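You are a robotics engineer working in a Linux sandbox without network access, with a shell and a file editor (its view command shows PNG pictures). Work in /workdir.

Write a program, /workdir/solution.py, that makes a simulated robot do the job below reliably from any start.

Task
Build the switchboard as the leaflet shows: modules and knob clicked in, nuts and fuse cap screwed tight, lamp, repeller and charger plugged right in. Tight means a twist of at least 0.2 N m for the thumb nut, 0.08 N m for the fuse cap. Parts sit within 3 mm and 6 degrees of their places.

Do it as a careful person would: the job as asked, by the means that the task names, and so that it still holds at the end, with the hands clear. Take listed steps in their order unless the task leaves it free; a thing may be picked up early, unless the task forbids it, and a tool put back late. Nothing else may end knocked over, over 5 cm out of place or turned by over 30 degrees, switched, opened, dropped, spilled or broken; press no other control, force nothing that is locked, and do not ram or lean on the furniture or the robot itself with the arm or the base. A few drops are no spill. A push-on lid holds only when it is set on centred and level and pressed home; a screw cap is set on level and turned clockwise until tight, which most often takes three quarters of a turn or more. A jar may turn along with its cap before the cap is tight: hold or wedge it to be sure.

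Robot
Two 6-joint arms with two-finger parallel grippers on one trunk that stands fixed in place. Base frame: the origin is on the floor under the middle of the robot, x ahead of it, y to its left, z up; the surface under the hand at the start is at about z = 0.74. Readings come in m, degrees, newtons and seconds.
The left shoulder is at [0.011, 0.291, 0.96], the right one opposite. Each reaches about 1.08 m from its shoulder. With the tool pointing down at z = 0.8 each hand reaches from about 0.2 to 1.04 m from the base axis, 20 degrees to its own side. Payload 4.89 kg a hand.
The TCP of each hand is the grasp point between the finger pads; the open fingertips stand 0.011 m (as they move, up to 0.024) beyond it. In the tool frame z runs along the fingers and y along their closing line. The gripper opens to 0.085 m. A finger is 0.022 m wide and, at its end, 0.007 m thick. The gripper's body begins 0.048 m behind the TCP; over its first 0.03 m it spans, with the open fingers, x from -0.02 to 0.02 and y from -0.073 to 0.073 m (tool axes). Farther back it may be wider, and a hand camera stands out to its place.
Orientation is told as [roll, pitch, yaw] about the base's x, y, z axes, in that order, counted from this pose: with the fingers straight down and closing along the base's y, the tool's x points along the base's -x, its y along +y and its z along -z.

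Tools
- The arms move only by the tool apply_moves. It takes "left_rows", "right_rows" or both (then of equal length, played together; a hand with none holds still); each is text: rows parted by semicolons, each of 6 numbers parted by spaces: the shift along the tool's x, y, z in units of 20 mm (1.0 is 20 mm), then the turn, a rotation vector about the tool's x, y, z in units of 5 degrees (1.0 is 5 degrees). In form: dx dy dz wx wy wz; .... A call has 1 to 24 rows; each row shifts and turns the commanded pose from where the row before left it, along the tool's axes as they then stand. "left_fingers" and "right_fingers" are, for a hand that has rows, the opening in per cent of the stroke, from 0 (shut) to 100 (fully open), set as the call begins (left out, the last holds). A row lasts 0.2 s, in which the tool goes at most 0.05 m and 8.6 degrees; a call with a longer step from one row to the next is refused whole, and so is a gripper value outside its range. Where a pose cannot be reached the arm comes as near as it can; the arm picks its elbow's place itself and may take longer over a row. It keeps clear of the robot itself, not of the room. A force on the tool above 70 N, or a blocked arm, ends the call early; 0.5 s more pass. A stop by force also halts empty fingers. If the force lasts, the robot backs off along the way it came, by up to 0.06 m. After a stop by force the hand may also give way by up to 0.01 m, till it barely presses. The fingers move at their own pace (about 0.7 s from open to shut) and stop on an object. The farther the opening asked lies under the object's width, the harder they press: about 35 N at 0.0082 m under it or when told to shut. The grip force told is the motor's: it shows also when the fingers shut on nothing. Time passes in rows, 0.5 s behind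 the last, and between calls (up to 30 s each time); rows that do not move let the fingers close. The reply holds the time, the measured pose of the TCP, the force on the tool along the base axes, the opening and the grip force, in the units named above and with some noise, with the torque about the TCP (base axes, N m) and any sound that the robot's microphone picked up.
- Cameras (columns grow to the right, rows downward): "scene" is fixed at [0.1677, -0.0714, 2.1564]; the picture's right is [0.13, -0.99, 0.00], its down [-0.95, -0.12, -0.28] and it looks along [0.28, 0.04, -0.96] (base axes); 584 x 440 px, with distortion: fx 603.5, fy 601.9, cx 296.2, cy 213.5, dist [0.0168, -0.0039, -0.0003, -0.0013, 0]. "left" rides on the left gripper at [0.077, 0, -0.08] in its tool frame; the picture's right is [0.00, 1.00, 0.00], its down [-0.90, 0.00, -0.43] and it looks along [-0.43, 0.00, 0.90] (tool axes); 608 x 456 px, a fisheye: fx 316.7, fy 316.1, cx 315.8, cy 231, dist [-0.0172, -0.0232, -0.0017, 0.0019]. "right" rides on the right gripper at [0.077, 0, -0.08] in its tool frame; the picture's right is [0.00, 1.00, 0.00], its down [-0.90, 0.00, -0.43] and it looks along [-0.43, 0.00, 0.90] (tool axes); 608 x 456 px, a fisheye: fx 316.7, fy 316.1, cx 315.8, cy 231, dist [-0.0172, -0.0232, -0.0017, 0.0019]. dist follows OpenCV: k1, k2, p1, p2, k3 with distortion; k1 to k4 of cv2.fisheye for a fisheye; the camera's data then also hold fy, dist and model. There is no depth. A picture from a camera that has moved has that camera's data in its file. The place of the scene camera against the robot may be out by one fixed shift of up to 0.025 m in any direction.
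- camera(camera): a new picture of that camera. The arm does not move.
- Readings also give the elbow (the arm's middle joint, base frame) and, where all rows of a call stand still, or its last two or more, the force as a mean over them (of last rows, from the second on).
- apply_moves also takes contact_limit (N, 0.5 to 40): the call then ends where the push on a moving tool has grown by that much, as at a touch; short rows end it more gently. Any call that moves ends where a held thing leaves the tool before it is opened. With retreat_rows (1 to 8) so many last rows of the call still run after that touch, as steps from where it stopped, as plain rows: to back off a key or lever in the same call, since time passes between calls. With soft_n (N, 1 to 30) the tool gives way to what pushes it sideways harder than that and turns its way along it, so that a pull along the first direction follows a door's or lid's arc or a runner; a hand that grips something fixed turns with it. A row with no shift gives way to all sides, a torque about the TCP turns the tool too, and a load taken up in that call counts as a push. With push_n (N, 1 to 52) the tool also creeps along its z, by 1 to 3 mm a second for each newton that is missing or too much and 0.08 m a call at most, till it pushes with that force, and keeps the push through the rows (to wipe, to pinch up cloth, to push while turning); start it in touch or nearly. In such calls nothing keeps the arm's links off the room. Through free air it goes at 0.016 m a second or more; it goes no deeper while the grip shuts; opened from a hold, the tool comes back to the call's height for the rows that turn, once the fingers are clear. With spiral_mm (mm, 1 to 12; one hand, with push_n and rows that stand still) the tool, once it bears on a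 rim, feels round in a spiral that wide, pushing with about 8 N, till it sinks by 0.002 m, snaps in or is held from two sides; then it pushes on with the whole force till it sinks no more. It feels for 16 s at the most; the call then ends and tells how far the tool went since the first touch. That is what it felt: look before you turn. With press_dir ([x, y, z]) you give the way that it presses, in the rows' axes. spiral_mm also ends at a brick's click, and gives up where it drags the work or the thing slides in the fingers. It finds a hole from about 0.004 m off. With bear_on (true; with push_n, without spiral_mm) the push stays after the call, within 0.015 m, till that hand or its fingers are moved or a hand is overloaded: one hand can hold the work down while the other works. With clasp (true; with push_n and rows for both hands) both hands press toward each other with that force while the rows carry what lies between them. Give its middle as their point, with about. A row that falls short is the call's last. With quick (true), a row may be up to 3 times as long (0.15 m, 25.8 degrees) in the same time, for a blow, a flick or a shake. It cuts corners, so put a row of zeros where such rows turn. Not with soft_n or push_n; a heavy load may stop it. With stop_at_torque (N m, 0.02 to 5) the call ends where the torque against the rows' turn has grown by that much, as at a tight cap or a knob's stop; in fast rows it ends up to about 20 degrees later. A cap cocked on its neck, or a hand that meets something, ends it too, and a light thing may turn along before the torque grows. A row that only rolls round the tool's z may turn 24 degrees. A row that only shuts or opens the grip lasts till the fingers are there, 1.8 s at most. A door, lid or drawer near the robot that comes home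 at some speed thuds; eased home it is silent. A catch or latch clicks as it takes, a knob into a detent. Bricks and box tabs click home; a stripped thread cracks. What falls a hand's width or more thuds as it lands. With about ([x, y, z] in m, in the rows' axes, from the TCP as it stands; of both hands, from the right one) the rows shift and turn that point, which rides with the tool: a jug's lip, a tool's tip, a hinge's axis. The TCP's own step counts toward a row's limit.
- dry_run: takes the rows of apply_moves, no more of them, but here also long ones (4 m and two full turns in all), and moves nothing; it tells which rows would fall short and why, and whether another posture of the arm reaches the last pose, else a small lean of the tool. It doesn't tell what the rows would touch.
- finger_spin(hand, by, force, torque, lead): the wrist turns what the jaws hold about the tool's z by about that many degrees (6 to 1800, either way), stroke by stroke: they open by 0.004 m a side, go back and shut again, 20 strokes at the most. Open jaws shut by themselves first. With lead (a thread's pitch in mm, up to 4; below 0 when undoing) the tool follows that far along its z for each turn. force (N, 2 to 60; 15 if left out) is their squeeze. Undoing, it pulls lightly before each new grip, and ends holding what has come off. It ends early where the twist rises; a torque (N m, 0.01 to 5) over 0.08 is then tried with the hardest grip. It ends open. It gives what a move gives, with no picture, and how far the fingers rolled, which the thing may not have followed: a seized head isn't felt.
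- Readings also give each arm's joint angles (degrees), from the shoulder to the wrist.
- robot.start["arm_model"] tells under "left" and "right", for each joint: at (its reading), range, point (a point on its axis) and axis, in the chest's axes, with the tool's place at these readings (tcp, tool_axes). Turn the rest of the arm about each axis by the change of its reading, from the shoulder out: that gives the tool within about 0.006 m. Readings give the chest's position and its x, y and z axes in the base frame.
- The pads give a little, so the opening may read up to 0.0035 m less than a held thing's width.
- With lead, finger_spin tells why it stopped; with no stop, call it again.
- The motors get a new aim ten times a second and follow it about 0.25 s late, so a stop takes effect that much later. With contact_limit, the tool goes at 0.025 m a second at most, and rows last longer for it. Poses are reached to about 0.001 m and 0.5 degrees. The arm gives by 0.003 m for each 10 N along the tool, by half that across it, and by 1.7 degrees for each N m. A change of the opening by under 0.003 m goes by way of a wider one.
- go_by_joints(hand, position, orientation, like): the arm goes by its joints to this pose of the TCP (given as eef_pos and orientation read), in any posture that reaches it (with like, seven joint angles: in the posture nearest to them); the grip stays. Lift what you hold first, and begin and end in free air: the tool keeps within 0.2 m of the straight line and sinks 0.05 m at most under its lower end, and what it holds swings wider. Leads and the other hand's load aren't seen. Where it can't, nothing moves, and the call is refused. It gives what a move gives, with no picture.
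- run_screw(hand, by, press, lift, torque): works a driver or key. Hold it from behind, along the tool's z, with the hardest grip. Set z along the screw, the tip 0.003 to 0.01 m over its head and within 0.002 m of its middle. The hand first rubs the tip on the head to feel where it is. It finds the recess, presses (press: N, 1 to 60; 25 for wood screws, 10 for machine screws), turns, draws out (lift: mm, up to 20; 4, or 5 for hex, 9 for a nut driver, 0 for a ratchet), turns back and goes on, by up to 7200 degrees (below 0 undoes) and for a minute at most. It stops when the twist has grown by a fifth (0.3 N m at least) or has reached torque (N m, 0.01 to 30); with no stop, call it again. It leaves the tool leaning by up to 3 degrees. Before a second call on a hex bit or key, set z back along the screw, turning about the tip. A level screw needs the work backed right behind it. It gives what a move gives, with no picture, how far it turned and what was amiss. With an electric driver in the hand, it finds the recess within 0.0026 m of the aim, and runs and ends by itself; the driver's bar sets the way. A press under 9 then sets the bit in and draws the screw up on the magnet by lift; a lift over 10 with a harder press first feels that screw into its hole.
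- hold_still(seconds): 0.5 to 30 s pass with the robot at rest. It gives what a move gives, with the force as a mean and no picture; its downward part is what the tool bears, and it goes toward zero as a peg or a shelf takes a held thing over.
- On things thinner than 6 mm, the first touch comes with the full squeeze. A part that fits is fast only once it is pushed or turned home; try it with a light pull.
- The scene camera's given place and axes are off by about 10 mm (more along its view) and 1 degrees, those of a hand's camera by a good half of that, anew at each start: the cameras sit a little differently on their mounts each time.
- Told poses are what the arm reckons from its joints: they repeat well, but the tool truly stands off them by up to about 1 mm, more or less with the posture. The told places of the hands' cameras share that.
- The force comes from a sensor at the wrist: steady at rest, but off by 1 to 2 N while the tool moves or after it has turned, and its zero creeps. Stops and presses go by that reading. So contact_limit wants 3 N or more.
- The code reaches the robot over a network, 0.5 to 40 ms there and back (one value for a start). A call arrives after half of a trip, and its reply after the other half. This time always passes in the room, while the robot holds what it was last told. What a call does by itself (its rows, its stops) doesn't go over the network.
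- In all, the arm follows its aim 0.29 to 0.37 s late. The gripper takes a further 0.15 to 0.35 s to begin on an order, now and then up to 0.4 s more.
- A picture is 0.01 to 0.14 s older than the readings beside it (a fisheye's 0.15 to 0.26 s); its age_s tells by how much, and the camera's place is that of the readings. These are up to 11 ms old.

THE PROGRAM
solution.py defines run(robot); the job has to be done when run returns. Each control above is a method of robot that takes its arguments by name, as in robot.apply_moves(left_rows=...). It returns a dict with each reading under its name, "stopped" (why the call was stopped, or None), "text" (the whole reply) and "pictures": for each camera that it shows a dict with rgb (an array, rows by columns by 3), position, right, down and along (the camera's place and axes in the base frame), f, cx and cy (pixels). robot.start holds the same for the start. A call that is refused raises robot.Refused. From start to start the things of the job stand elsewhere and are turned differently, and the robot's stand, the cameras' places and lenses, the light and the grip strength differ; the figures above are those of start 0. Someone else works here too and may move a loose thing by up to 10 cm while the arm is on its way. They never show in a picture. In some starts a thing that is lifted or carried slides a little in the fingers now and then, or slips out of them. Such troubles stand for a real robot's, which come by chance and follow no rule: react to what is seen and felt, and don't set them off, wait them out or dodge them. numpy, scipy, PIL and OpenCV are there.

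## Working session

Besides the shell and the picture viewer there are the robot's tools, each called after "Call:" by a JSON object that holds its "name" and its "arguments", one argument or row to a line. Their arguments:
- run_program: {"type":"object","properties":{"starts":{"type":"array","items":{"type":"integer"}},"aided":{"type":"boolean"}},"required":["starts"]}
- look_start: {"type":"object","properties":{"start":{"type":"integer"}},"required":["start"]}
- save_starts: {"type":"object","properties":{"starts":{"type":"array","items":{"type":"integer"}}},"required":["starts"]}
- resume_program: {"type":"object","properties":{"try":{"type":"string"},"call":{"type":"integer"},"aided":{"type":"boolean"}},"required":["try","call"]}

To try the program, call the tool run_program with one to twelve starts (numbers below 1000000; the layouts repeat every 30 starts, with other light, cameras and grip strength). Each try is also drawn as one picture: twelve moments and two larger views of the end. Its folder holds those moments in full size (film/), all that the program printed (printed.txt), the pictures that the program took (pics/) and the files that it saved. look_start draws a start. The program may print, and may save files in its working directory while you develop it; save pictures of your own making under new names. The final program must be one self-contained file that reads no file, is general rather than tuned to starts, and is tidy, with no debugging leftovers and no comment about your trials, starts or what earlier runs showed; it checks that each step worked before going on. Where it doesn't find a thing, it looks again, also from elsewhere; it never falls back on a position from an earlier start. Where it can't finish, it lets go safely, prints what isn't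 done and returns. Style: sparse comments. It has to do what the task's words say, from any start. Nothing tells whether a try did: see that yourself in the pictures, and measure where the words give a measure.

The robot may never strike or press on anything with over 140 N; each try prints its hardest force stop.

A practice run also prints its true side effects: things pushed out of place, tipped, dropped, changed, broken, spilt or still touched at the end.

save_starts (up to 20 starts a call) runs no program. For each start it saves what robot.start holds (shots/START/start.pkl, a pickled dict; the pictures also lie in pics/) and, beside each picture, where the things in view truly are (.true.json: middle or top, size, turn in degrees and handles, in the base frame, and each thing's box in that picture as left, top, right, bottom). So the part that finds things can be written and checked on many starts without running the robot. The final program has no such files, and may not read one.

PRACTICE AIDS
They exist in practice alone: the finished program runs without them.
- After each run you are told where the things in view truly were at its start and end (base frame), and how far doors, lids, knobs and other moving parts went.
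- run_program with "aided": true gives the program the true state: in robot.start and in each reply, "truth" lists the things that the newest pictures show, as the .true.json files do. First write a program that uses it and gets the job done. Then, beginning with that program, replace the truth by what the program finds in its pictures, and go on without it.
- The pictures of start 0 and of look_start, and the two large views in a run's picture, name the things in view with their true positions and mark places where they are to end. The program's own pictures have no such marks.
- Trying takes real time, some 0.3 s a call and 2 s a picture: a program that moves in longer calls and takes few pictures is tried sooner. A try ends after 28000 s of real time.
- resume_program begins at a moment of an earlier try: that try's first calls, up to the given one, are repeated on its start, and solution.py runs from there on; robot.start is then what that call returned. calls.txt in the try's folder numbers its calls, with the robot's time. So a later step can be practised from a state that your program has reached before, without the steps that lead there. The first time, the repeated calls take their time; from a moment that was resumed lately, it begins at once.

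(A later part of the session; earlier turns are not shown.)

```bash
cd /workdir && cat src/a_geom.py src/b_things.py src/c_vision.py
```

```text
"""Builds the switchboard of the leaflet with two arms and their hand cameras."""
import collections
import contextlib
import copy
import functools
import itertools
import re

import cv2
import numpy as np
from scipy import ndimage
from scipy.spatial import ConvexHull
from scipy.spatial.transform import Rotation

MM = 1e-3
EX, EY, EZ = np.eye(3)


class Trouble(Exception):
    """A step did not work out."""


# ---------------------------------------------------------------- poses

def pose(R=None, p=(0, 0, 0)):
    T = np.eye(4)
    if R is not None:
        T[:3, :3] = R
    T[:3, 3] = p
    return T


def shift(x=0.0, y=0.0, z=0.0):
    return pose(p=(x, y, z))


def up(T, mm):
    return shift(z=mm * MM) @ T


def rotation(vector):
    return cv2.Rodrigues(np.asarray(vector, float))[0]


def turn(axis, degrees):
    return pose(rotation(np.radians(degrees) * np.asarray(axis, float)))


def rotvec(R):
    return Rotation.from_matrix(R[:3, :3]).as_rotvec()


def inverse(T):
    return pose(T[:3, :3].T, -T[:3, :3].T @ T[:3, 3])


def apply(T, points):
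    return np.asarray(points) @ T[:3, :3].T + T[:3, 3]


def norm(v):
    return np.linalg.norm(v, axis=-1)


def unit(v):
    return v / (norm(v)[..., None] + 1e-12)


def wrap(degrees, period=360):
    return (degrees + period / 2) % period - period / 2


def heading(v):
    return np.degrees(np.arctan2(v[1], v[0]))


def angle(a, b):
    return np.degrees(np.arccos(np.clip(unit(a) @ unit(b), -1, 1)))


def gap(A, B):
    """Distance (m) and angle (degrees) between two poses."""
    return norm(A[:3, 3] - B[:3, 3]), np.degrees(norm(rotvec(inverse(A) @ B)))


def plane(xs, ys, z):
    return np.stack(np.broadcast_arrays(np.asarray(xs)[:, None], ys, z), -1)


def about(point, T):
    return shift(*point) @ T @ shift(*-np.asarray(point))


def blend(A, B, share):
    R = A[:3, :3] @ rotation(share * rotvec(inverse(A) @ B))
    return pose(R, A[:3, 3] + share * (B[:3, 3] - A[:3, 3]))


# ---------------------------------------------------------------- shapes

COLOURS = ('bench', 'wood', 'white', 'cream', 'dark', 'grey', 'red', 'green', 'blue', 'sky',
           'yellow', 'brass', 'orange', 'any')
BENCH, WOOD, WHITE, CREAM, DARK, GREY, RED, GREEN, BLUE, SKY, YELLOW, BRASS, ORANGE, ANY = range(len(COLOURS))
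NOTHING = -1


class Solid:
    """A convex piece of one colour, given by its corners in mm. A faint one has no edges to go by."""

    def __init__(self, corners, colour, crease=40, pitch=1.5, faint=False):
        self.colour, self.faint = colour, faint
        hull = ConvexHull(np.asarray(corners, float) * MM)
        self.corners = hull.points[hull.vertices]
        self.planes = np.unique(hull.equations.round(7) + 0.0, axis=0)
        self.low, self.high = self.corners.min(0), self.corners.max(0)
        self.centre = (self.low + self.high) / 2
        self.radius = norm(self.corners - self.centre).max()
        self.triangles = hull.points[hull.simplices]
        self.normals = hull.equations[:, :3]
        rows = []
        for i, (simplex, neighbours) in enumerate(zip(hull.simplices, hull.neighbors)):
            for k, j in enumerate(neighbours):
                bend = self.normals[i] @ self.normals[j]
                if j < i or bend > 0.99999:
                    continue
                a, b = hull.points[np.delete(simplex, k)]
                length = norm(b - a)
                count = max(1, round(length / (pitch * MM)))
                rest = [*(b - a) / length, *self.normals[i], *self.normals[j],
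                        bend < np.cos(np.radians(crease)), length / count]
                rows += [[*a + (b - a) * (n + 0.5) / count, *rest] for n in range(count)]
        self.edges = np.array(rows)

    def cast(self, origin, rays):
        """Where rays from one origin enter the solid, and through which face."""
        height = self.planes[:, :3] @ origin + self.planes[:, 3]
        rate = rays @ self.planes[:, :3].T + 1e-15
        t = -height / rate
        entering = np.where(rate < 0, t, -np.inf)
        face = entering.argmax(1)
        near = entering.max(1)
        far = np.where(rate > 0, t, np.inf).min(1)
        return np.where((near < far) & (near > 0), near, np.inf), self.planes[face, :3]

    def distance(self, points):
        return (points @ self.planes[:, :3].T + self.planes[:, 3]).max(-1)


def box(size_x, size_y, z0, z1, colour, x=0.0, y=0.0, **style):
    return Solid(list(itertools.product((x - size_x / 2, x + size_x / 2),
                                        (y - size_y / 2, y + size_y / 2), (z0, z1))), colour, **style)


def lathe(profile, colour, x=0.0, y=0.0, sides=24, **style):
    a = np.arange(sides) * 2 * np.pi / sides
    return Solid([(x + r * c, y + r * s, z) for r, z in profile
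                  for c, s in zip(np.cos(a), np.sin(a))], colour, **style)


def rod(diameter, z0, z1, colour, x=0.0, y=0.0):
    return lathe([(diameter / 2, z0), (diameter / 2, z1)], colour, x, y, 32 if diameter > 12 else 16)


def soft_box(size_x, size_y, z0, z1, radius, colour, **style):
    ball = unit(np.array([v for v in itertools.product((0, 1), repeat=3) if any(v)], float)) * radius
    inner = np.array([size_x, size_y, z1 - z0]) / 2 - radius
    return Solid([(inner + v) * signs + (0, 0, (z0 + z1) / 2) for v in ball
                  for signs in itertools.product((-1, 1), repeat=3)], colour, crease=90, **style)


class Shape:
    """A rigid thing made of solids."""

    def __init__(self, solids):
        self.solids = solids
        self.colours = np.array([s.colour for s in solids] + [NOTHING])
        self.edges = np.concatenate([s.edges for s in solids if not s.faint])
        self.owner = np.concatenate([np.full(len(s.edges), i) for i, s in enumerate(solids) if not s.faint])
        self.corners = np.concatenate([s.corners for s in solids])
        self.centre = (self.corners.min(0) + self.corners.max(0)) / 2
        self.radius = norm(self.corners - self.centre).max()

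    def near(self, point, radius):
        """The same shape with only the edges that lie round a point."""
        part = copy.copy(self)
        keep = norm(self.edges[:, :3] - point) < radius
        part.edges, part.owner = self.edges[keep], self.owner[keep]
        return part

    def cast(self, origin, rays):
        """The depth, the solid's index (-1 for none) and the face normal that each ray meets first."""
        depth = np.full(len(rays), np.inf)
        which = np.full(len(rays), -1)
        normal = np.zeros((len(rays), 3))
        for i, solid in enumerate(self.solids):
            to = solid.centre - origin
            near = np.flatnonzero(to @ to - (rays @ to) ** 2 < solid.radius ** 2)
            if len(near):
                t, n = solid.cast(origin, rays[near])
                first = t < depth[near]
                hit = near[first]
                depth[hit], which[hit], normal[hit] = t[first], i, n[first]
        return depth, which, normal

    def outline(self, eye, spread=0.003):
        """The edge samples seen from eye: their indices, the way across them and the colours beside them."""
        e = self.edges
        sight = eye - e[:, :3]
        front_a = np.einsum('ij,ij->i', sight, e[:, 6:9]) > 0
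        front_b = np.einsum('ij,ij->i', sight, e[:, 9:12]) > 0
        index = np.flatnonzero((front_a != front_b) | (front_a & (e[:, 12] > 0)))
        reach = norm(sight[index])
        rays = -sight[index] / reach[:, None]
        across = np.cross(rays, e[index, 3:6])
        oblique = norm(across) > 0.3
        across = unit(across)
        fan = rays + np.array([0, -spread, spread])[:, None, None] * across
        depth, which, normal = (h.reshape(3, len(index), *h.shape[1:]) for h in self.cast(eye, fan.reshape(-1, 3)))
        depth, colour = np.minimum(depth, 9), self.colours[which]
        spots = eye + depth[..., None] * fan
        step = np.abs(np.einsum('ij,ij->i', spots[1] - spots[2], normal[1])) > 0.6 * MM
        differs = (colour[1] != colour[2]) | (np.einsum('ij,ij->i', normal[1], normal[2]) < 0.7) | step
        clear = (which == self.owner[index]) | (depth > reach - np.array([[0.3], [5], [5]]) * MM)
        keep = oblique & differs & clear.all(0)
        return index[keep], across[keep], colour[1:, keep].T

    def skin(self, pitch):
        """Points all over the surface, and their colours."""
        points, colours = [], []
        for solid in self.solids:
            counts = np.ceil((solid.high - solid.low) / pitch).astype(int) + 1
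            grid = np.stack(np.meshgrid(*map(np.linspace, solid.low, solid.high, counts)), -1).reshape(-1, 3)
            depth = solid.distance(grid)
            points.append(grid[(depth < 1e-6) & (depth > -0.9 * pitch)])
            colours.append(np.full(len(points[-1]), solid.colour))
        return np.concatenate(points), np.concatenate(colours)

    def distance(self, points):
        return np.min([s.distance(points) for s in self.solids], 0)


# ---------------------------------------------------------------- the things of the job (mm)

BENCH_Z, BENCH_SIZE = 0.74, np.array([0.822, 1.22])  # m
STUD_X, STUD_TOP, RIM = 90, 74, 54
GRID_THICK, COVER_THICK, TRAY_THICK = 5, 6, 8
NECK, FACE = 22, 32.5
PIN_X, PIN_LENGTH = 9.5, 17
SIDES = (-1, 1)


def finger_tip(opening):
    """How far the fingertips stand beyond the TCP."""
    return np.sqrt(57.5 ** 2 - (opening / 2 - 5.7) ** 2) - 33.1


@functools.cache
def gripper(opening):
    g, tip = opening / 2, finger_tip(opening)

    def link(side, *joints):
        return Solid([(sx * half, side * (y + r * np.cos(a)), z + r * np.sin(a)) for half, y, z, r in joints
                      for sx in SIDES for a in np.arange(8) * np.pi / 4], DARK, pitch=8)

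    solids = [Solid([(sx * x, s * (g + y), tip - z) for sx in SIDES for y in (0, 7)
                     for x, z in ((8, 0), (10.1, 0.9), (11, 3), (11, 37.5))], DARK, crease=80) for s in SIDES]
    for s in SIDES:
        solids += [box(15, 6.5, tip - 40, tip - 7, DARK, y=s * (g + 10.25)),
                   link(s, (14, g + 7.5, tip - 44.5, 6.5), (17, 0.75 * g + 9, 0.75 * tip - 53, 6), (20, 13, -77, 6)),
                   link(s, (8, g + 7.5, tip - 44.5, 6), (8, g + 25.5, tip - 51, 5)),
                   link(s, (14, g + 25.5, tip - 51, 5.5), (15, 57 + 0.15 * g, -62 - 0.62 * g, 6))]
    solids += [link(1, (16, -18, -54, 6), (16, 18, -54, 6), (20, -37, -85, 6), (20, 37, -85, 6), (20, 0, -100, 6)),
               lathe([(38, -205), (38, -100)], DARK, sides=12, pitch=20),
               box(27, 36, -120, -83, DARK, x=-43.5, pitch=10),
               Solid([(x, s * 15, z) for x, z in ((62, -95), (88, -82), (100, -104), (37, -126), (37, -115))
                      for s in SIDES], DARK, pitch=10)]
    return Shape(solids)


def surface_box():
    solids = [soft_box(244, 176, 0, 18, 4, WOOD, pitch=4), box(208, 130, 18, 21, CREAM, pitch=4),
              box(90, 14, 18, 18.5, CREAM, y=-76, pitch=4), box(13, 15, 27, 40, DARK, x=-60, y=72.5, pitch=8)]
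    for s in SIDES:
        solids += [box(208, 4, 21, RIM, CREAM, y=s * 63, pitch=4), box(4, 122, 21, RIM, CREAM, x=s * 102, pitch=4),
                   rod(18, 21, RIM, CREAM, x=s * STUD_X), rod(5.6, RIM, STUD_TOP, BRASS, x=s * STUD_X)]
        solids += [box(148, 4, 21, 30, ORANGE, y=s * y, pitch=6) for y in (24, 42)]
    return solids


def frame(z0, z1, inner, outer, length, colour, **style):
    solids = [box(2 * length, 2 * inner, z0, z1, colour, pitch=3, **style)]
    for s in SIDES:
        solids += [box(2 * length, 65 - outer, z0, z1, colour, y=s * (65 + outer) / 2, pitch=3, **style),
                   box(104 - length, 130, z0, z1, colour, x=s * (104 + length) / 2, pitch=3, **style)]
    return solids


def stud_holes(z):
    return [rod(6.7, z, z + 0.05, ANY, x=s * STUD_X) for s in SIDES]


def module_grid():
    walls = [(x, s * 33) for x in (-24, 0, 24) for s in SIDES] + [(-48, -33)]
    solids = stud_holes(GRID_THICK)
    for z0, z1, colour in ((GRID_THICK - 0.1, GRID_THICK, GREY), (0, GRID_THICK - 0.1, ANY)):
        solids += frame(z0, z1, 13.45, 52.6, 71.1, colour, faint=colour == ANY)
        solids += [box(2, 39.2, z0, z1, colour, x, y, pitch=3, faint=colour == ANY) for x, y in walls]
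    return solids


def cover_plate():
    return [*frame(0, COVER_THICK, 8.7, 57, 72.4, CREAM), *stud_holes(COVER_THICK),
            box(79, 7.6, COVER_THICK, 21.3, CREAM)]


def module(width, colour, *rest):
    return [box(width - 2, 38, 0, NECK, DARK), box(width, 46, NECK, FACE, colour), *rest]


def socket(colour):
    return module(47, colour, *(rod(9, FACE, FACE + 0.2, ANY, x=s * PIN_X) for s in SIDES))


def rocker():
    return [Solid([(sx * 8.75, s * y, z) for sx in SIDES for y, z in ((0, FACE), (0, 35.2), (17.9, 36.7), (17.9, FACE))],
                  WHITE) for s in SIDES]


def plug(*body):
    return [*body, *(lathe([(1.8, 0), (1.8, 1.5 - PIN_LENGTH), (1, -PIN_LENGTH)], ANY, s * PIN_X, sides=12, crease=80)
                     for s in SIDES)]


def bulb():
    return lathe([(16.1 * np.cos(a), 32 + 23.5 * np.sin(a)) for a in np.radians(np.arange(-31, 90, 14.5))],
                 YELLOW, crease=90)


class Kind:
    """A sort of thing.

    period is the turn about its z after which it is the same (0 if round), and twin a turn after which it
    only looks much the same. block is where the fingers take it: its size in x and y, its foot and its top,
    and the height for the fingertips when it is fitted.
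    """

    def __init__(self, name, colour, solids, period=180, block=None, twin=None, leans=(90,)):
        self.name, self.colour, self.shape = name, colour, Shape(solids)
        self.period, self.block, self.twin = period, block, twin
        self.large = self.shape.radius > 0.1
        self.cell = np.clip(self.shape.radius / 14, 1.5 * MM, 9 * MM)
        self.skin, self.skin_colours = self.shape.skin(0.65 * self.cell)
        lying = [(lean, 0) for lean in leans] + [(180, 0)] + [(90, 90)] * bool(period)
        self.rests = [self.turned(*rest) for rest in [(0, 0)] + lying * (not self.large)]

    def turned(self, lean, side):
        """The poses, about its centre, in which it leans so far toward one of its sides."""
        turns = 360 if lean % 180 else max(self.period, 1)
        return np.array([turn(EZ, yaw) @ turn(EX, lean) @ turn(EZ, side) @ shift(*-self.shape.centre)
                         for yaw in range(0, turns, 5 if self.large else 15)])

    def tumbles(self):
        """Its rests, and the ways in which it may lean on something."""
        leans = (13, 27, 42) if self.large else (22, 45, 68, 112, 135, 158)
        return self.rests + [self.turned(lean, side) for lean in leans for side in range(0, 180, 45 if self.period else 180)
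                             if self.large or side % 90 == 0 or lean % 45 == 0]

    def alike(self, T):
        return [T @ turn(EZ, yaw) for yaw in range(0, 360, self.period or 30)]


class Thing:
    """seat is its pose on the box once it is fitted."""
< truncated lines 375-471 >
... two.
TONES = {
    BENCH: [(0, -.07, -1, .014, .03), (0, -.02, -.35, .009, .016), (0, 0, .15, .008, .012)],
    WOOD: [(.37, -.5, -1.45, .05, .08), (.31, -.38, -.6, .035, .06), (.29, -.3, -.35, .035, .06),
           (.19, -.08, -.15, .03, .04)],
    WHITE: [(.11, -.15, -.8, .045, .06), (.07, -.02, -.2, .022, .035), (.055, .045, .4, .015, .022),
            (.02, .06, .6, .03, .05)],
    CREAM: [(.125, -.21, -.9, .03, .045), (.11, -.13, -.3, .02, .03), (.08, -.04, .45, .013, .022)],
    DARK: [(.28, -.42, -1.95, .06, .09), (.1, -.15, -1.85, .07, .08), (.03, -.03, -1.45, .04, .05),
           (.04, .01, -.9, .022, .03), (.05, .05, -.1, .013, .02)],
    GREY: [(.18, -.28, -1.4, .07, .09), (.035, 0, -.9, .022, .035), (.025, .055, -.2, .01, .016)],
    RED: [(1.15, -.6, -1.5, .16, .15), (1.2, -.17, -.65, .15, .07), (.6, 0, -.15, .09, .04), (.25, .05, .3, .05, .03)],
    GREEN: [(-.55, -.85, -1.6, .13, .12), (-.66, -.58, -.7, .08, .08), (-.25, -.2, -.1, .06, .06)],
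    BLUE: [(-.4, .3, -1.6, .16, .17), (-.55, .62, -.75, .12, .09), (-.3, .5, -.45, .08, .07), (-.08, .26, 0, .05, .06)],
    SKY: [(-.31, .15, -1, .05, .07), (-.31, .29, .15, .025, .03)],
    YELLOW: [(.22, -1.25, -1, .04, .17), (.19, -1.05, 0, .022, .11), (.13, -.55, .3, .025, .12)],
    BRASS: [(.48, -1.8, -1.2, .13, .35), (.31, -1.2, -.6, .035, .25), (.28, -.95, .2, .035, .13),
            (.05, -.55, .45, .05, .15), (.02, -.12, .62, .03, .07)],
    ORANGE: [(.68, -2.3, -.4, .05, .3), (.65, -.9, -.2, .05, .2), (.55, -.8, -.9, .06, .15), (.35, -.35, .3, .07, .1)],
}


@functools.cache
def colour_table():
    """For each tint and brightness, how much (-1 to 1) it speaks for each colour."""
    u, v, light = np.meshgrid(0.06 * np.sinh((np.arange(96) - 46) / 12), 0.08 * np.sinh((np.arange(96) - 54) / 12),
                              np.arange(32) / 10 - 2.4, indexing='ij', sparse=True)
    density = np.zeros((ANY + 1, 96, 96, 32))
    for colour, knots in TONES.items():
        line = np.concatenate([np.linspace(a, b, 12) for a, b in zip(knots, knots[1:])])
        for u0, v0, light0, du, dv in line:
            density[colour] += (np.exp(-0.5 * ((u - u0) / du) ** 2) / du * np.exp(-0.5 * ((v - v0) / dv) ** 2) / dv
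                                * np.exp(-0.5 * ((light - light0) / 0.2) ** 2) / len(line))
    ground = density[BENCH] + density[WOOD]
    things = density.sum(0) - ground
    against = np.array([density[WOOD] + things, density[BENCH] + things] + [ground + 0.03 * things] * (ANY - 1))
    table = (density - against) / (density + against + 0.3)
    table[ANY] = -0.3 * table[:2].max(0)
    table[WOOD] = np.maximum(table[WOOD], -0.5 - 0.5 * table[BENCH])
    table[WHITE] = np.maximum(table[WHITE], np.minimum(0.45 * table[GREY] - 0.55, 4 * (light + 0.85)))
    table[DARK] = np.maximum(table[DARK], np.minimum(np.clip(-2 * (light + 0.95), -1, 0.6),
                                                     0.2 - table[[RED, GREEN, BLUE, BRASS]].max(0)))
    return np.moveaxis(table, 0, -1).astype(np.float32)


def sample(image, uv):
    return cv2.remap(image, uv.astype(np.float32), None, cv2.INTER_LINEAR)


class View:
    """A picture from a hand camera."""

    def __init__(self, picture, arm):
        self.arm, self.tool, self.opening = arm, arm.tool.copy(), round(arm.width)
        self.picture, self.rgb = picture, picture['rgb']
        self.focal = np.array([picture['f'], picture['fy']])
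        self.middle = np.array([picture['cx'], picture['cy']])
        self.lens = np.r_[picture['dist'][::-1], 1]
        self.image = cv2.GaussianBlur(self.rgb.astype(np.float32), (0, 0), 0.7)
        self.place()

    def place(self):
        """Takes up the camera's mount, and marks the pixels that neither the lens's rim nor the hand hides."""
        self.pose = self.tool @ self.arm.mount
        self.eye = self.pose[:3, 3]
        free = np.zeros(self.rgb.shape[:2], np.uint8)
        cv2.circle(free, tuple(self.middle.astype(int)), int(self.focal[0]), 1, -1)
        for solid in gripper(self.opening).solids[:-3]:
            free &= ~self.cover(apply(self.tool, solid.edges[:, :3]))
        self.free = cv2.erode(free, np.ones((7, 7), np.uint8), borderValue=0).astype(np.float32)

    def project(self, points):
        q = (points - self.eye) @ self.pose[:3, :3]
        r = np.hypot(q[..., 0], q[..., 1]) + 1e-12
        theta = np.minimum(np.arctan2(r, q[..., 2]), 1.5)
        return q[..., :2] * (theta * np.polyval(self.lens, theta * theta) / r)[..., None] * self.focal + self.middle

    def cover(self, points):
        """The pixels that the hull of some points covers."""
        area = np.zeros(self.rgb.shape[:2], np.uint8)
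        points = points[(points - self.eye) @ self.pose[:3, 2] > 0]
        if len(points):
            cv2.fillConvexPoly(area, cv2.convexHull(self.project(points).round().astype(np.int32)), 1)
        return area

    def rays(self, uv):
        q = (uv - self.middle) / self.focal
        r = theta = norm(q) + 1e-12
        for _ in range(5):
            theta = r / np.polyval(self.lens, theta * theta)
        return np.concatenate([q * (np.sin(theta) / r)[..., None], np.cos(theta)[..., None]], -1) @ self.pose[:3, :3].T

    def votes(self, rgb):
        """How much pixels speak for each colour."""
        level = rgb / self.arm.white.astype(np.float32) + 0.03
        u = np.arcsinh(np.log(level[..., 0] / level[..., 1]) / 0.06) * 12 + 46.5
        v = np.arcsinh(np.log(level[..., 2] / level[..., 1]) / 0.08) * 12 + 54.5
        light = np.log(level.mean(-1)) * 10 + 24.5
        votes = colour_table()[u.clip(0, 95).astype(int), v.clip(0, 95).astype(int), light.clip(0, 31).astype(int)]
        for colour in (WHITE, CREAM, BRASS):
            votes[(rgb[..., 0] > 245) & (rgb[..., 1] > 190), colour] = 0.8
        return votes

    def votes_at(self, uv):
        return self.votes(sample(self.image, uv))

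    def agreement(self, profile, colours):
        """How well the colours on the two sides of each step suit those of the shape."""
        votes = self.votes(profile)
        rows = np.arange(len(colours))
        result = 1.0
        for side, own, other in ((votes[:, :-10], *colours.T), (votes[:, 10:], *colours.T[::-1])):
            known = ((own != NOTHING) & (own != ANY))[:, None]
            outside = ((own == NOTHING) & (other != ANY))[:, None]
            result = result * (1 + 0.8 * known * np.minimum(side[rows, :, own], 0)
                               - 0.4 * outside * np.maximum(side[rows, :, other], 0))
        return result


class Change(View):
    """A view that speaks against things where an earlier one from the same place shows the same."""

    def __init__(self, view, before, moved_by):
        vars(self).update(vars(view))
        uv = plane(*map(np.arange, view.free.shape), 0)[..., 1::-1]
        uv = before.project(apply(inverse(moved_by), view.eye + 0.27 * view.rays(uv)))
        free = view.free * sample(before.free, uv) > 0.9
        earlier = before.image * np.median(view.image[free] / (sample(before.image, uv)[free] + 0.1), 0)
        was = min((sample(earlier, uv + step) for step in itertools.product(range(-4, 5), repeat=2)),
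                  key=lambda image: np.abs(image - view.image)[free].mean())
        near = np.ones((3, 3), np.uint8)
        change = np.maximum(view.image - cv2.dilate(was, near), cv2.erode(was, near) - view.image).max(-1)
        fresh = cv2.morphologyEx((free & (change > 3 + 0.08 * was.mean(-1))).astype(np.uint8), cv2.MORPH_OPEN, near)
        self.fresh = cv2.erode(cv2.dilate(fresh, near, iterations=5), near, iterations=4).astype(np.float32)

    def votes_at(self, uv):
        votes, fresh = super().votes_at(uv), sample(self.fresh, uv)[..., None]
        votes[..., ANY] = 1
        return fresh * votes + (1 - fresh) * (votes - 1) / 2


def first_depth(things, eye, rays):
    """How far each ray from eye goes before it meets one of the things."""
    depth = np.full(len(rays), np.inf)
    for thing in things:
        shape, T, to = thing.shape, thing.pose, thing.centre - eye
        near = np.flatnonzero(to @ to - (rays @ to) ** 2 < shape.radius ** 2)
        if len(near):
            depth[near] = np.minimum(depth[near], shape.cast(apply(inverse(T), eye), rays[near] @ T[:3, :3])[0])
    return depth


class Edges:
    """The steps in colour that a view shows across the outline of a shape."""

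    def __init__(self, view, shape, T, reach, others):
        index, across, colours = shape.outline(apply(inverse(T), view.eye))
        points = apply(T, shape.edges[index, :3])
        uv = view.project(points)
        seen = first_depth(others, view.eye, unit(points - view.eye)) > norm(points - view.eye) - 1.5 * MM
        if len(index):
            seen &= sample(view.free, uv[None])[0] > 0.9
        self.count = seen.sum()
        if not self.count:
            return
        index, across, colours, self.points, self.uv = index[seen], across[seen], colours[seen], points[seen], uv[seen]
        slope = np.stack([view.project(self.points + 1e-5 * e) - self.uv for e in np.eye(3)], -1) / 1e-5
        along = np.einsum('nij,nj->ni', slope, shape.edges[index, 3:6] @ T[:3, :3].T)
        self.length = norm(along) * shape.edges[index, 13]
        along = unit(along)
        normal = along[:, ::-1] * (-1, 1)
        normal *= np.sign(np.einsum('ni,nij,nj->n', normal, slope, across @ T[:3, :3].T))[:, None]
        self.slope = np.einsum('ni,nij->nj', normal, slope)
        self.index, self.normal = index, normal

        steps = np.arange(-reach - 2.5, reach + 2.6, 0.5)
        line = self.uv[:, None] + steps[:, None] * normal[:, None]
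        profile = sum(sample(view.image, line + k * along[:, None]) for k in (-1.2, 0, 1.2)) / 3
        change = norm(profile[:, 5:-3] - profile[:, 3:-5])
        before, here, after = change[:, :-2], change[:, 1:-1], change[:, 2:]
        floor = 2.0 + 0.025 * profile[:, 5:-5].mean(-1)
        strength = (here >= before) * (here > after) * here ** 2 / (here ** 2 + floor ** 2) * (here > 0.6 * floor)
        strength *= sample(view.free, line[:, 5:-5]) * view.agreement(profile, colours)
        offset = steps[5:-5] + 0.25 * (before - after) / np.minimum(before - 2 * here + after, -1e-6)
        best = np.argsort(-strength, 1)[:, :5]
        self.strength = np.take_along_axis(strength, best, 1)
        self.offset = np.take_along_axis(offset, best, 1) * (self.strength > 0)


def fit(shape, start, views, spread, reaches=(8, 4, 3), others=(), axes=None, mount=False):
    """Draws a shape's outline onto the edges in the views.

    spread tells how far the start may be off (mm and degrees, along axes). With mount, the camera's
    turn about the TCP is fitted too. Gives the pose and the share of the outline that lies on edges.
    """
    T = start.copy()
    frame = np.kron(np.eye(2), np.eye(3) if axes is None else axes[:3, :3])
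    scale = np.r_[np.array(spread[:3]) * MM, np.radians(spread[3:])]
    rest = [0.01 if mount else 1e-8] * 3 + [0.4 * MM if len(views) > 1 else 1e-8] * (3 * len(views))
    prior = np.diag(1 / np.r_[scale, rest] ** 2)
    prior[:6, :6] = frame @ prior[:6, :6] @ frame.T
    total, support = np.zeros(len(prior)), 0.0
    for reach in reaches:
        centre = apply(T, shape.centre)
        found, rows = [], []
        for i, view in enumerate(views):
            sway = slice(9 + 3 * i, 12 + 3 * i)
            e = Edges(view, shape, shift(*total[sway]) @ T, reach, others)
            if e.count:
                J = np.zeros((e.count, len(prior)))
                J[:, :3] = J[:, sway] = e.slope
                J[:, 3:6] = np.cross(e.points - centre, e.slope)
                J[:, 6:9] = -np.cross(e.points - view.tool[:3, 3], e.slope) @ view.tool[:3, :3]
                found.append(e)
                rows.append(J)
        if sum(e.count for e in found) < 8:
            return T, 0.0
        J = np.concatenate(rows)
        offset, strength, length = (np.concatenate([getattr(e, name) for e in found])
                                    for name in ('offset', 'strength', 'length'))
        x = np.zeros(len(prior))
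        for blur in np.geomspace(reach / 2, max(0.6, reach / 8), 10):
            pull = strength * np.exp(-0.5 * ((offset - (J @ x)[:, None]) / blur) ** 2)
            hold = pull.sum(1) + 1e-9
            weight = hold / (hold + 0.25) * length / (2 * blur ** 2)
            x = np.linalg.solve(J.T @ (J * weight[:, None]) + prior,
                                J.T @ (weight * (pull * offset).sum(1) / hold) - prior @ total)
        total += x
        T = shift(*x[:3]) @ about(centre, pose(rotation(x[3:6]))) @ T
        close = strength * np.exp(-0.5 * (offset - (J @ x)[:, None]) ** 2)
        support = length @ close.max(1) / length.sum()
        if mount:
            views[0].arm.mount = pose(rotation(x[6:9])) @ views[0].arm.mount
            for view in views:
                view.place()
    return T, support


def find_fingers(views):
    """Shifts the camera's mount till the open fingers stand where the mean of the views shows them."""
    arm = views[0].arm
    mean = copy.copy(views[0])
    mean.image = np.mean([view.image for view in views], 0)
    mean.free = np.ones_like(mean.free)
    solids = gripper(STROKE).solids
    pads = Shape([Solid(s.corners / MM, ANY, crease=80) for s in solids[:2]])
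    index, across, colours = gripper(STROKE).outline(arm.mount[:3, 3])
    rim = (colours.min(1) == NOTHING) & (gripper(STROKE).owner[index] < 2)
    points = gripper(STROKE).edges[index[rim], :3]
    outward = across[rim] * np.where(colours[rim, 1:] == NOTHING, 1.2, -1.2) * MM
    shifts = np.array(list(itertools.product(np.arange(-24, 25, 1.5) * MM, repeat=3)))[::2]
    light = np.minimum(mean.image.mean(-1), 0.7 * np.median(mean.image))
    inside, outside = (sample(light, mean.project(apply(mean.tool, points + s * outward + shifts[:, None])))
                       for s in SIDES)
    T = mean.tool @ shift(*shifts[(outside - inside).sum(1).argmax()])
    T, _ = fit(pads, T, [mean], (3, 3, 3, 1e-3, 1e-3, 1e-3), (6, 4, 3, 3), [Thing(Kind('hand', DARK, solids[2:]), T)])
    arm.mount = inverse(T) @ mean.tool @ arm.mount
    for view in views:
        view.place()


def bench_colour(views):
    """The commonest dull colour at the height of the bench."""
    spots = np.stack(np.meshgrid(np.arange(0.3, 0.9, 0.005), np.arange(-0.5, 0.4, 0.005), BENCH_Z), -1)[:, :, 0]
    pixels = []
    for view in views:
        uv = view.project(spots)
        pixels.append(sample(cv2.blur(view.image, (5, 5)), uv)[sample(view.free, uv) > 0.9] + 1)
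    pixels = np.concatenate(pixels)
    tint = np.log(pixels[:, ::2] / pixels[:, 1:2])
    bins = np.arange(-0.35, 0.2, 0.01)
    counts = ndimage.gaussian_filter(np.histogram2d(*tint.T, (bins, bins))[0], 1)
    peak = bins[list(np.unravel_index(counts.argmax(), counts.shape))] + 0.005
    alike = norm(tint - peak) < 0.03
    return np.insert(np.exp(tint[alike].mean(0)), 1, 1) * np.median(pixels[alike, 1])
```

```bash
cd /workdir && sed -n 118,230p src/b_things.py && sed -n 1,8p src/c_vision.py
```

```text
        """The poses, about its centre, in which it leans so far toward one of its sides."""
        turns = 360 if lean % 180 else max(self.period, 1)
        return np.array([turn(EZ, yaw) @ turn(EX, lean) @ turn(EZ, side) @ shift(*-self.shape.centre)
                         for yaw in range(0, turns, 5 if self.large else 15)])

    def tumbles(self):
        """Its rests, and the ways in which it may lean on something."""
        leans = (13, 27, 42) if self.large else (22, 45, 68, 112, 135, 158)
        return self.rests + [self.turned(lean, side) for lean in leans for side in range(0, 180, 45 if self.period else 180)
                             if self.large or side % 90 == 0 or lean % 45 == 0]

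    def alike(self, T):
        return [T @ turn(EZ, yaw) for yaw in range(0, 360, self.period or 30)]


class Thing:
    """seat is its pose on the box once it is fitted."""

    def __init__(self, kind, T):
        self.kind, self.shape, self.pose = kind, kind.shape, T
        self.seat = np.eye(4) if kind is BOX else None

    @property
    def centre(self):
        return apply(self.pose, self.shape.centre)

    @property
    def foot(self):
        return apply(self.pose, self.shape.corners)[:, 2].min()

    @property
    def tilt(self):
        return angle(self.pose[:3, 2], EZ)

    def square_up(self, beside):
        """Takes out a slight tilt. A round thing gets a level y axis; if it stands, that of the thing beside it."""
        R = self.pose[:3, :3]
        if self.kind is FUSE and R[2, 2] < -0.3:
            R = R * (-1, 1, -1)
        plumb = max(np.r_[R.T, -R.T], key=lambda axis: axis[2])
        if angle(plumb, EZ) < (0.7 if self.kind.large else 5 if self.kind.period else 11):
            R = rotation(np.cross(plumb, EZ)) @ R
        if not self.kind.period:
            y = unit(np.cross(R[:, 2], beside.pose[:3, 0] if abs(R[2, 2]) > 0.999 else EZ))
            R = np.array([np.cross(y, R[:, 2]), y, R[:, 2]]).T
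        self.pose = pose(R, self.centre) @ shift(*-self.shape.centre)


def overturned(z):
    return about(z * MM * EZ, turn(EY, 180))


WIDE, NARROW = (47, 46, NECK, FACE, NECK + 2), (23, 46, NECK, FACE, NECK + 2)
BOX = Kind('box', CREAM, surface_box(), 360, twin=turn(EZ, 180))
GRID = Kind('grid', GREY, module_grid(), 360, twin=turn(EZ, 180))
COVER = Kind('cover', CREAM, cover_plate())
WHITE_SOCKET = Kind('white socket', WHITE, socket(WHITE), 180, WIDE)
RED_SOCKET = Kind('red socket', RED, socket(RED), 180, WIDE)
BLACK_SOCKET = Kind('black socket', DARK, socket(DARK), 180, WIDE)
SWITCH = Kind('switch', WHITE, module(23, WHITE, *rocker()), 180, NARROW)
FUSE_MODULE = Kind('fuse module', WHITE, module(23, WHITE, rod(15.8, FACE, 44, DARK), rod(7.4, 44, 44.05, ANY)),
                   180, NARROW)
PILOT = Kind('pilot light', WHITE, module(23, WHITE, box(14, 26, FACE, 33.6, ORANGE)), 180, NARROW)
DIMMER = Kind('dimmer', WHITE, module(23, WHITE, rod(19.5, FACE, 33.7, BLUE), rod(5.8, 33.7, 46, ANY)), 180, NARROW)
NUT = Kind('thumb nut', BRASS, [rod(24.8, 4.5, 13.7, BRASS), rod(14, 0, 4.5, BRASS), rod(5.5, 13.7, 13.75, ANY),
                                rod(5.5, -0.05, 0, ANY)], 0, (25, 25, 4.5, 13.7, 7), overturned(9.1), (48, 90))
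FUSE = Kind('fuse', ANY, [rod(6.3, 0, 25, ANY)], 0, (6.3, 6.3, 0, 25, 16))
KNOB = Kind('knob', BLUE, [rod(20.5, 0, 15.5, BLUE), rod(7, -0.05, 0, ANY)], 0, (20.5, 20.5, 0, 15.5, 4),
            overturned(7.75))
CAP = Kind('fuse cap', DARK, [lathe([(11.2, 0), (11.2, 23.7), (9.9, 25)], DARK, sides=32), rod(17, -0.05, 0, ANY)],
           0, (22.5, 22.5, 0, 24, 12), overturned(12.5))
LAMP = Kind('lamp', YELLOW, plug(soft_box(40, 34, 0, 20, 4, WHITE), bulb()), 180, (40, 34, 0, 20, 4))
REPELLER = Kind('repeller', GREEN, plug(soft_box(42, 40, 0, 30, 6.5, GREEN), box(32, 20, 29, 31.6, SKY)),
                180, (42, 40, 0, 30, 6))
CHARGER = Kind('charger', DARK, plug(soft_box(38, 25, 0, 44, 4.5, DARK)), 180, (38, 25, 0, 44, 15), overturned(22))
TRAY = Kind('parts tray', WOOD, [
    box(320, 270, 0, 8, WOOD, pitch=5), box(16, 16, 8, 17, WOOD, -120, -115), box(8, 8, 17, 17.1, ANY, -120, -115),
    *(box(14, 33, 8, 24.5, WOOD, 123, y) for y in (-85, 0, 85)),
    *(box(6, 25, 24.5, 24.6, ANY, 123, y) for y in (-85, 0, 85))], 360)
LEAFLET = Kind('leaflet', WHITE, [Solid([(x, s * 210, z) for x, z in ((-75, 0), (-75, 6), (74, 264), (90, 0))
                                         for s in SIDES], WHITE, pitch=6)], 360)
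PLUGS = CHARGER, REPELLER, LAMP
CLICKING = WHITE_SOCKET, RED_SOCKET, BLACK_SOCKET, SWITCH, FUSE_MODULE, PILOT, DIMMER, KNOB, *PLUGS

# The leaflet's steps: the part, its seat on the box, how far above that it first touches, and what it sits on.
Step = collections.namedtuple('Step', 'kind x y z entry host')
MODULE_Z = RIM + GRID_THICK - NECK
STEPS = [
    Step(GRID, 0, 0, RIM, STUD_TOP - RIM, BOX),
    *(Step(kind, x, y, MODULE_Z, NECK, GRID) for kind, x, y in (
        (WHITE_SOCKET, -48, 33), (RED_SOCKET, 48, 33), (BLACK_SOCKET, 48, -33),
        (SWITCH, -12, 33), (SWITCH, 12, 33), (SWITCH, 12, -33),
        (FUSE_MODULE, -60, -33), (PILOT, -36, -33), (DIMMER, -12, -33))),
    Step(COVER, 0, 0, RIM + GRID_THICK, STUD_TOP - RIM - GRID_THICK, BOX),
    *(Step(NUT, s * STUD_X, 0, RIM + GRID_THICK + COVER_THICK, 9, BOX) for s in SIDES),
    Step(FUSE, -60, -33, MODULE_Z + 33, 11, FUSE_MODULE),
    Step(KNOB, -12, -33, MODULE_Z + 34, 12, DIMMER),
    Step(CAP, -60, -33, MODULE_Z + 37.5, 20, FUSE_MODULE),
    *(Step(kind, x, y, MODULE_Z + FACE, PIN_LENGTH, host) for kind, x, y, host in (
        (CHARGER, 48, -33, BLACK_SOCKET), (REPELLER, 48, 33, RED_SOCKET), (LAMP, -48, 33, WHITE_SOCKET))),
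]


def seat_of(step):
    return shift(step.x * MM, step.y * MM, step.z * MM)


def on_bench(T):
    return shift(*T[:2, 3], BENCH_Z) @ turn(EZ, heading(T[:3, 0]))


# ---------------------------------------------------------------- pictures

# Each colour from shade to glare, against the bench: log R/G, log B/G, log brightness, spreads of the first two.
TONES = {
    BENCH: [(0, -.07, -1, .014, .03), (0, -.02, -.35, .009, .016), (0, 0, .15, .008, .012)],
    WOOD: [(.37, -.5, -1.45, .05, .08), (.31, -.38, -.6, .035, .06), (.29, -.3, -.35, .035, .06),
```

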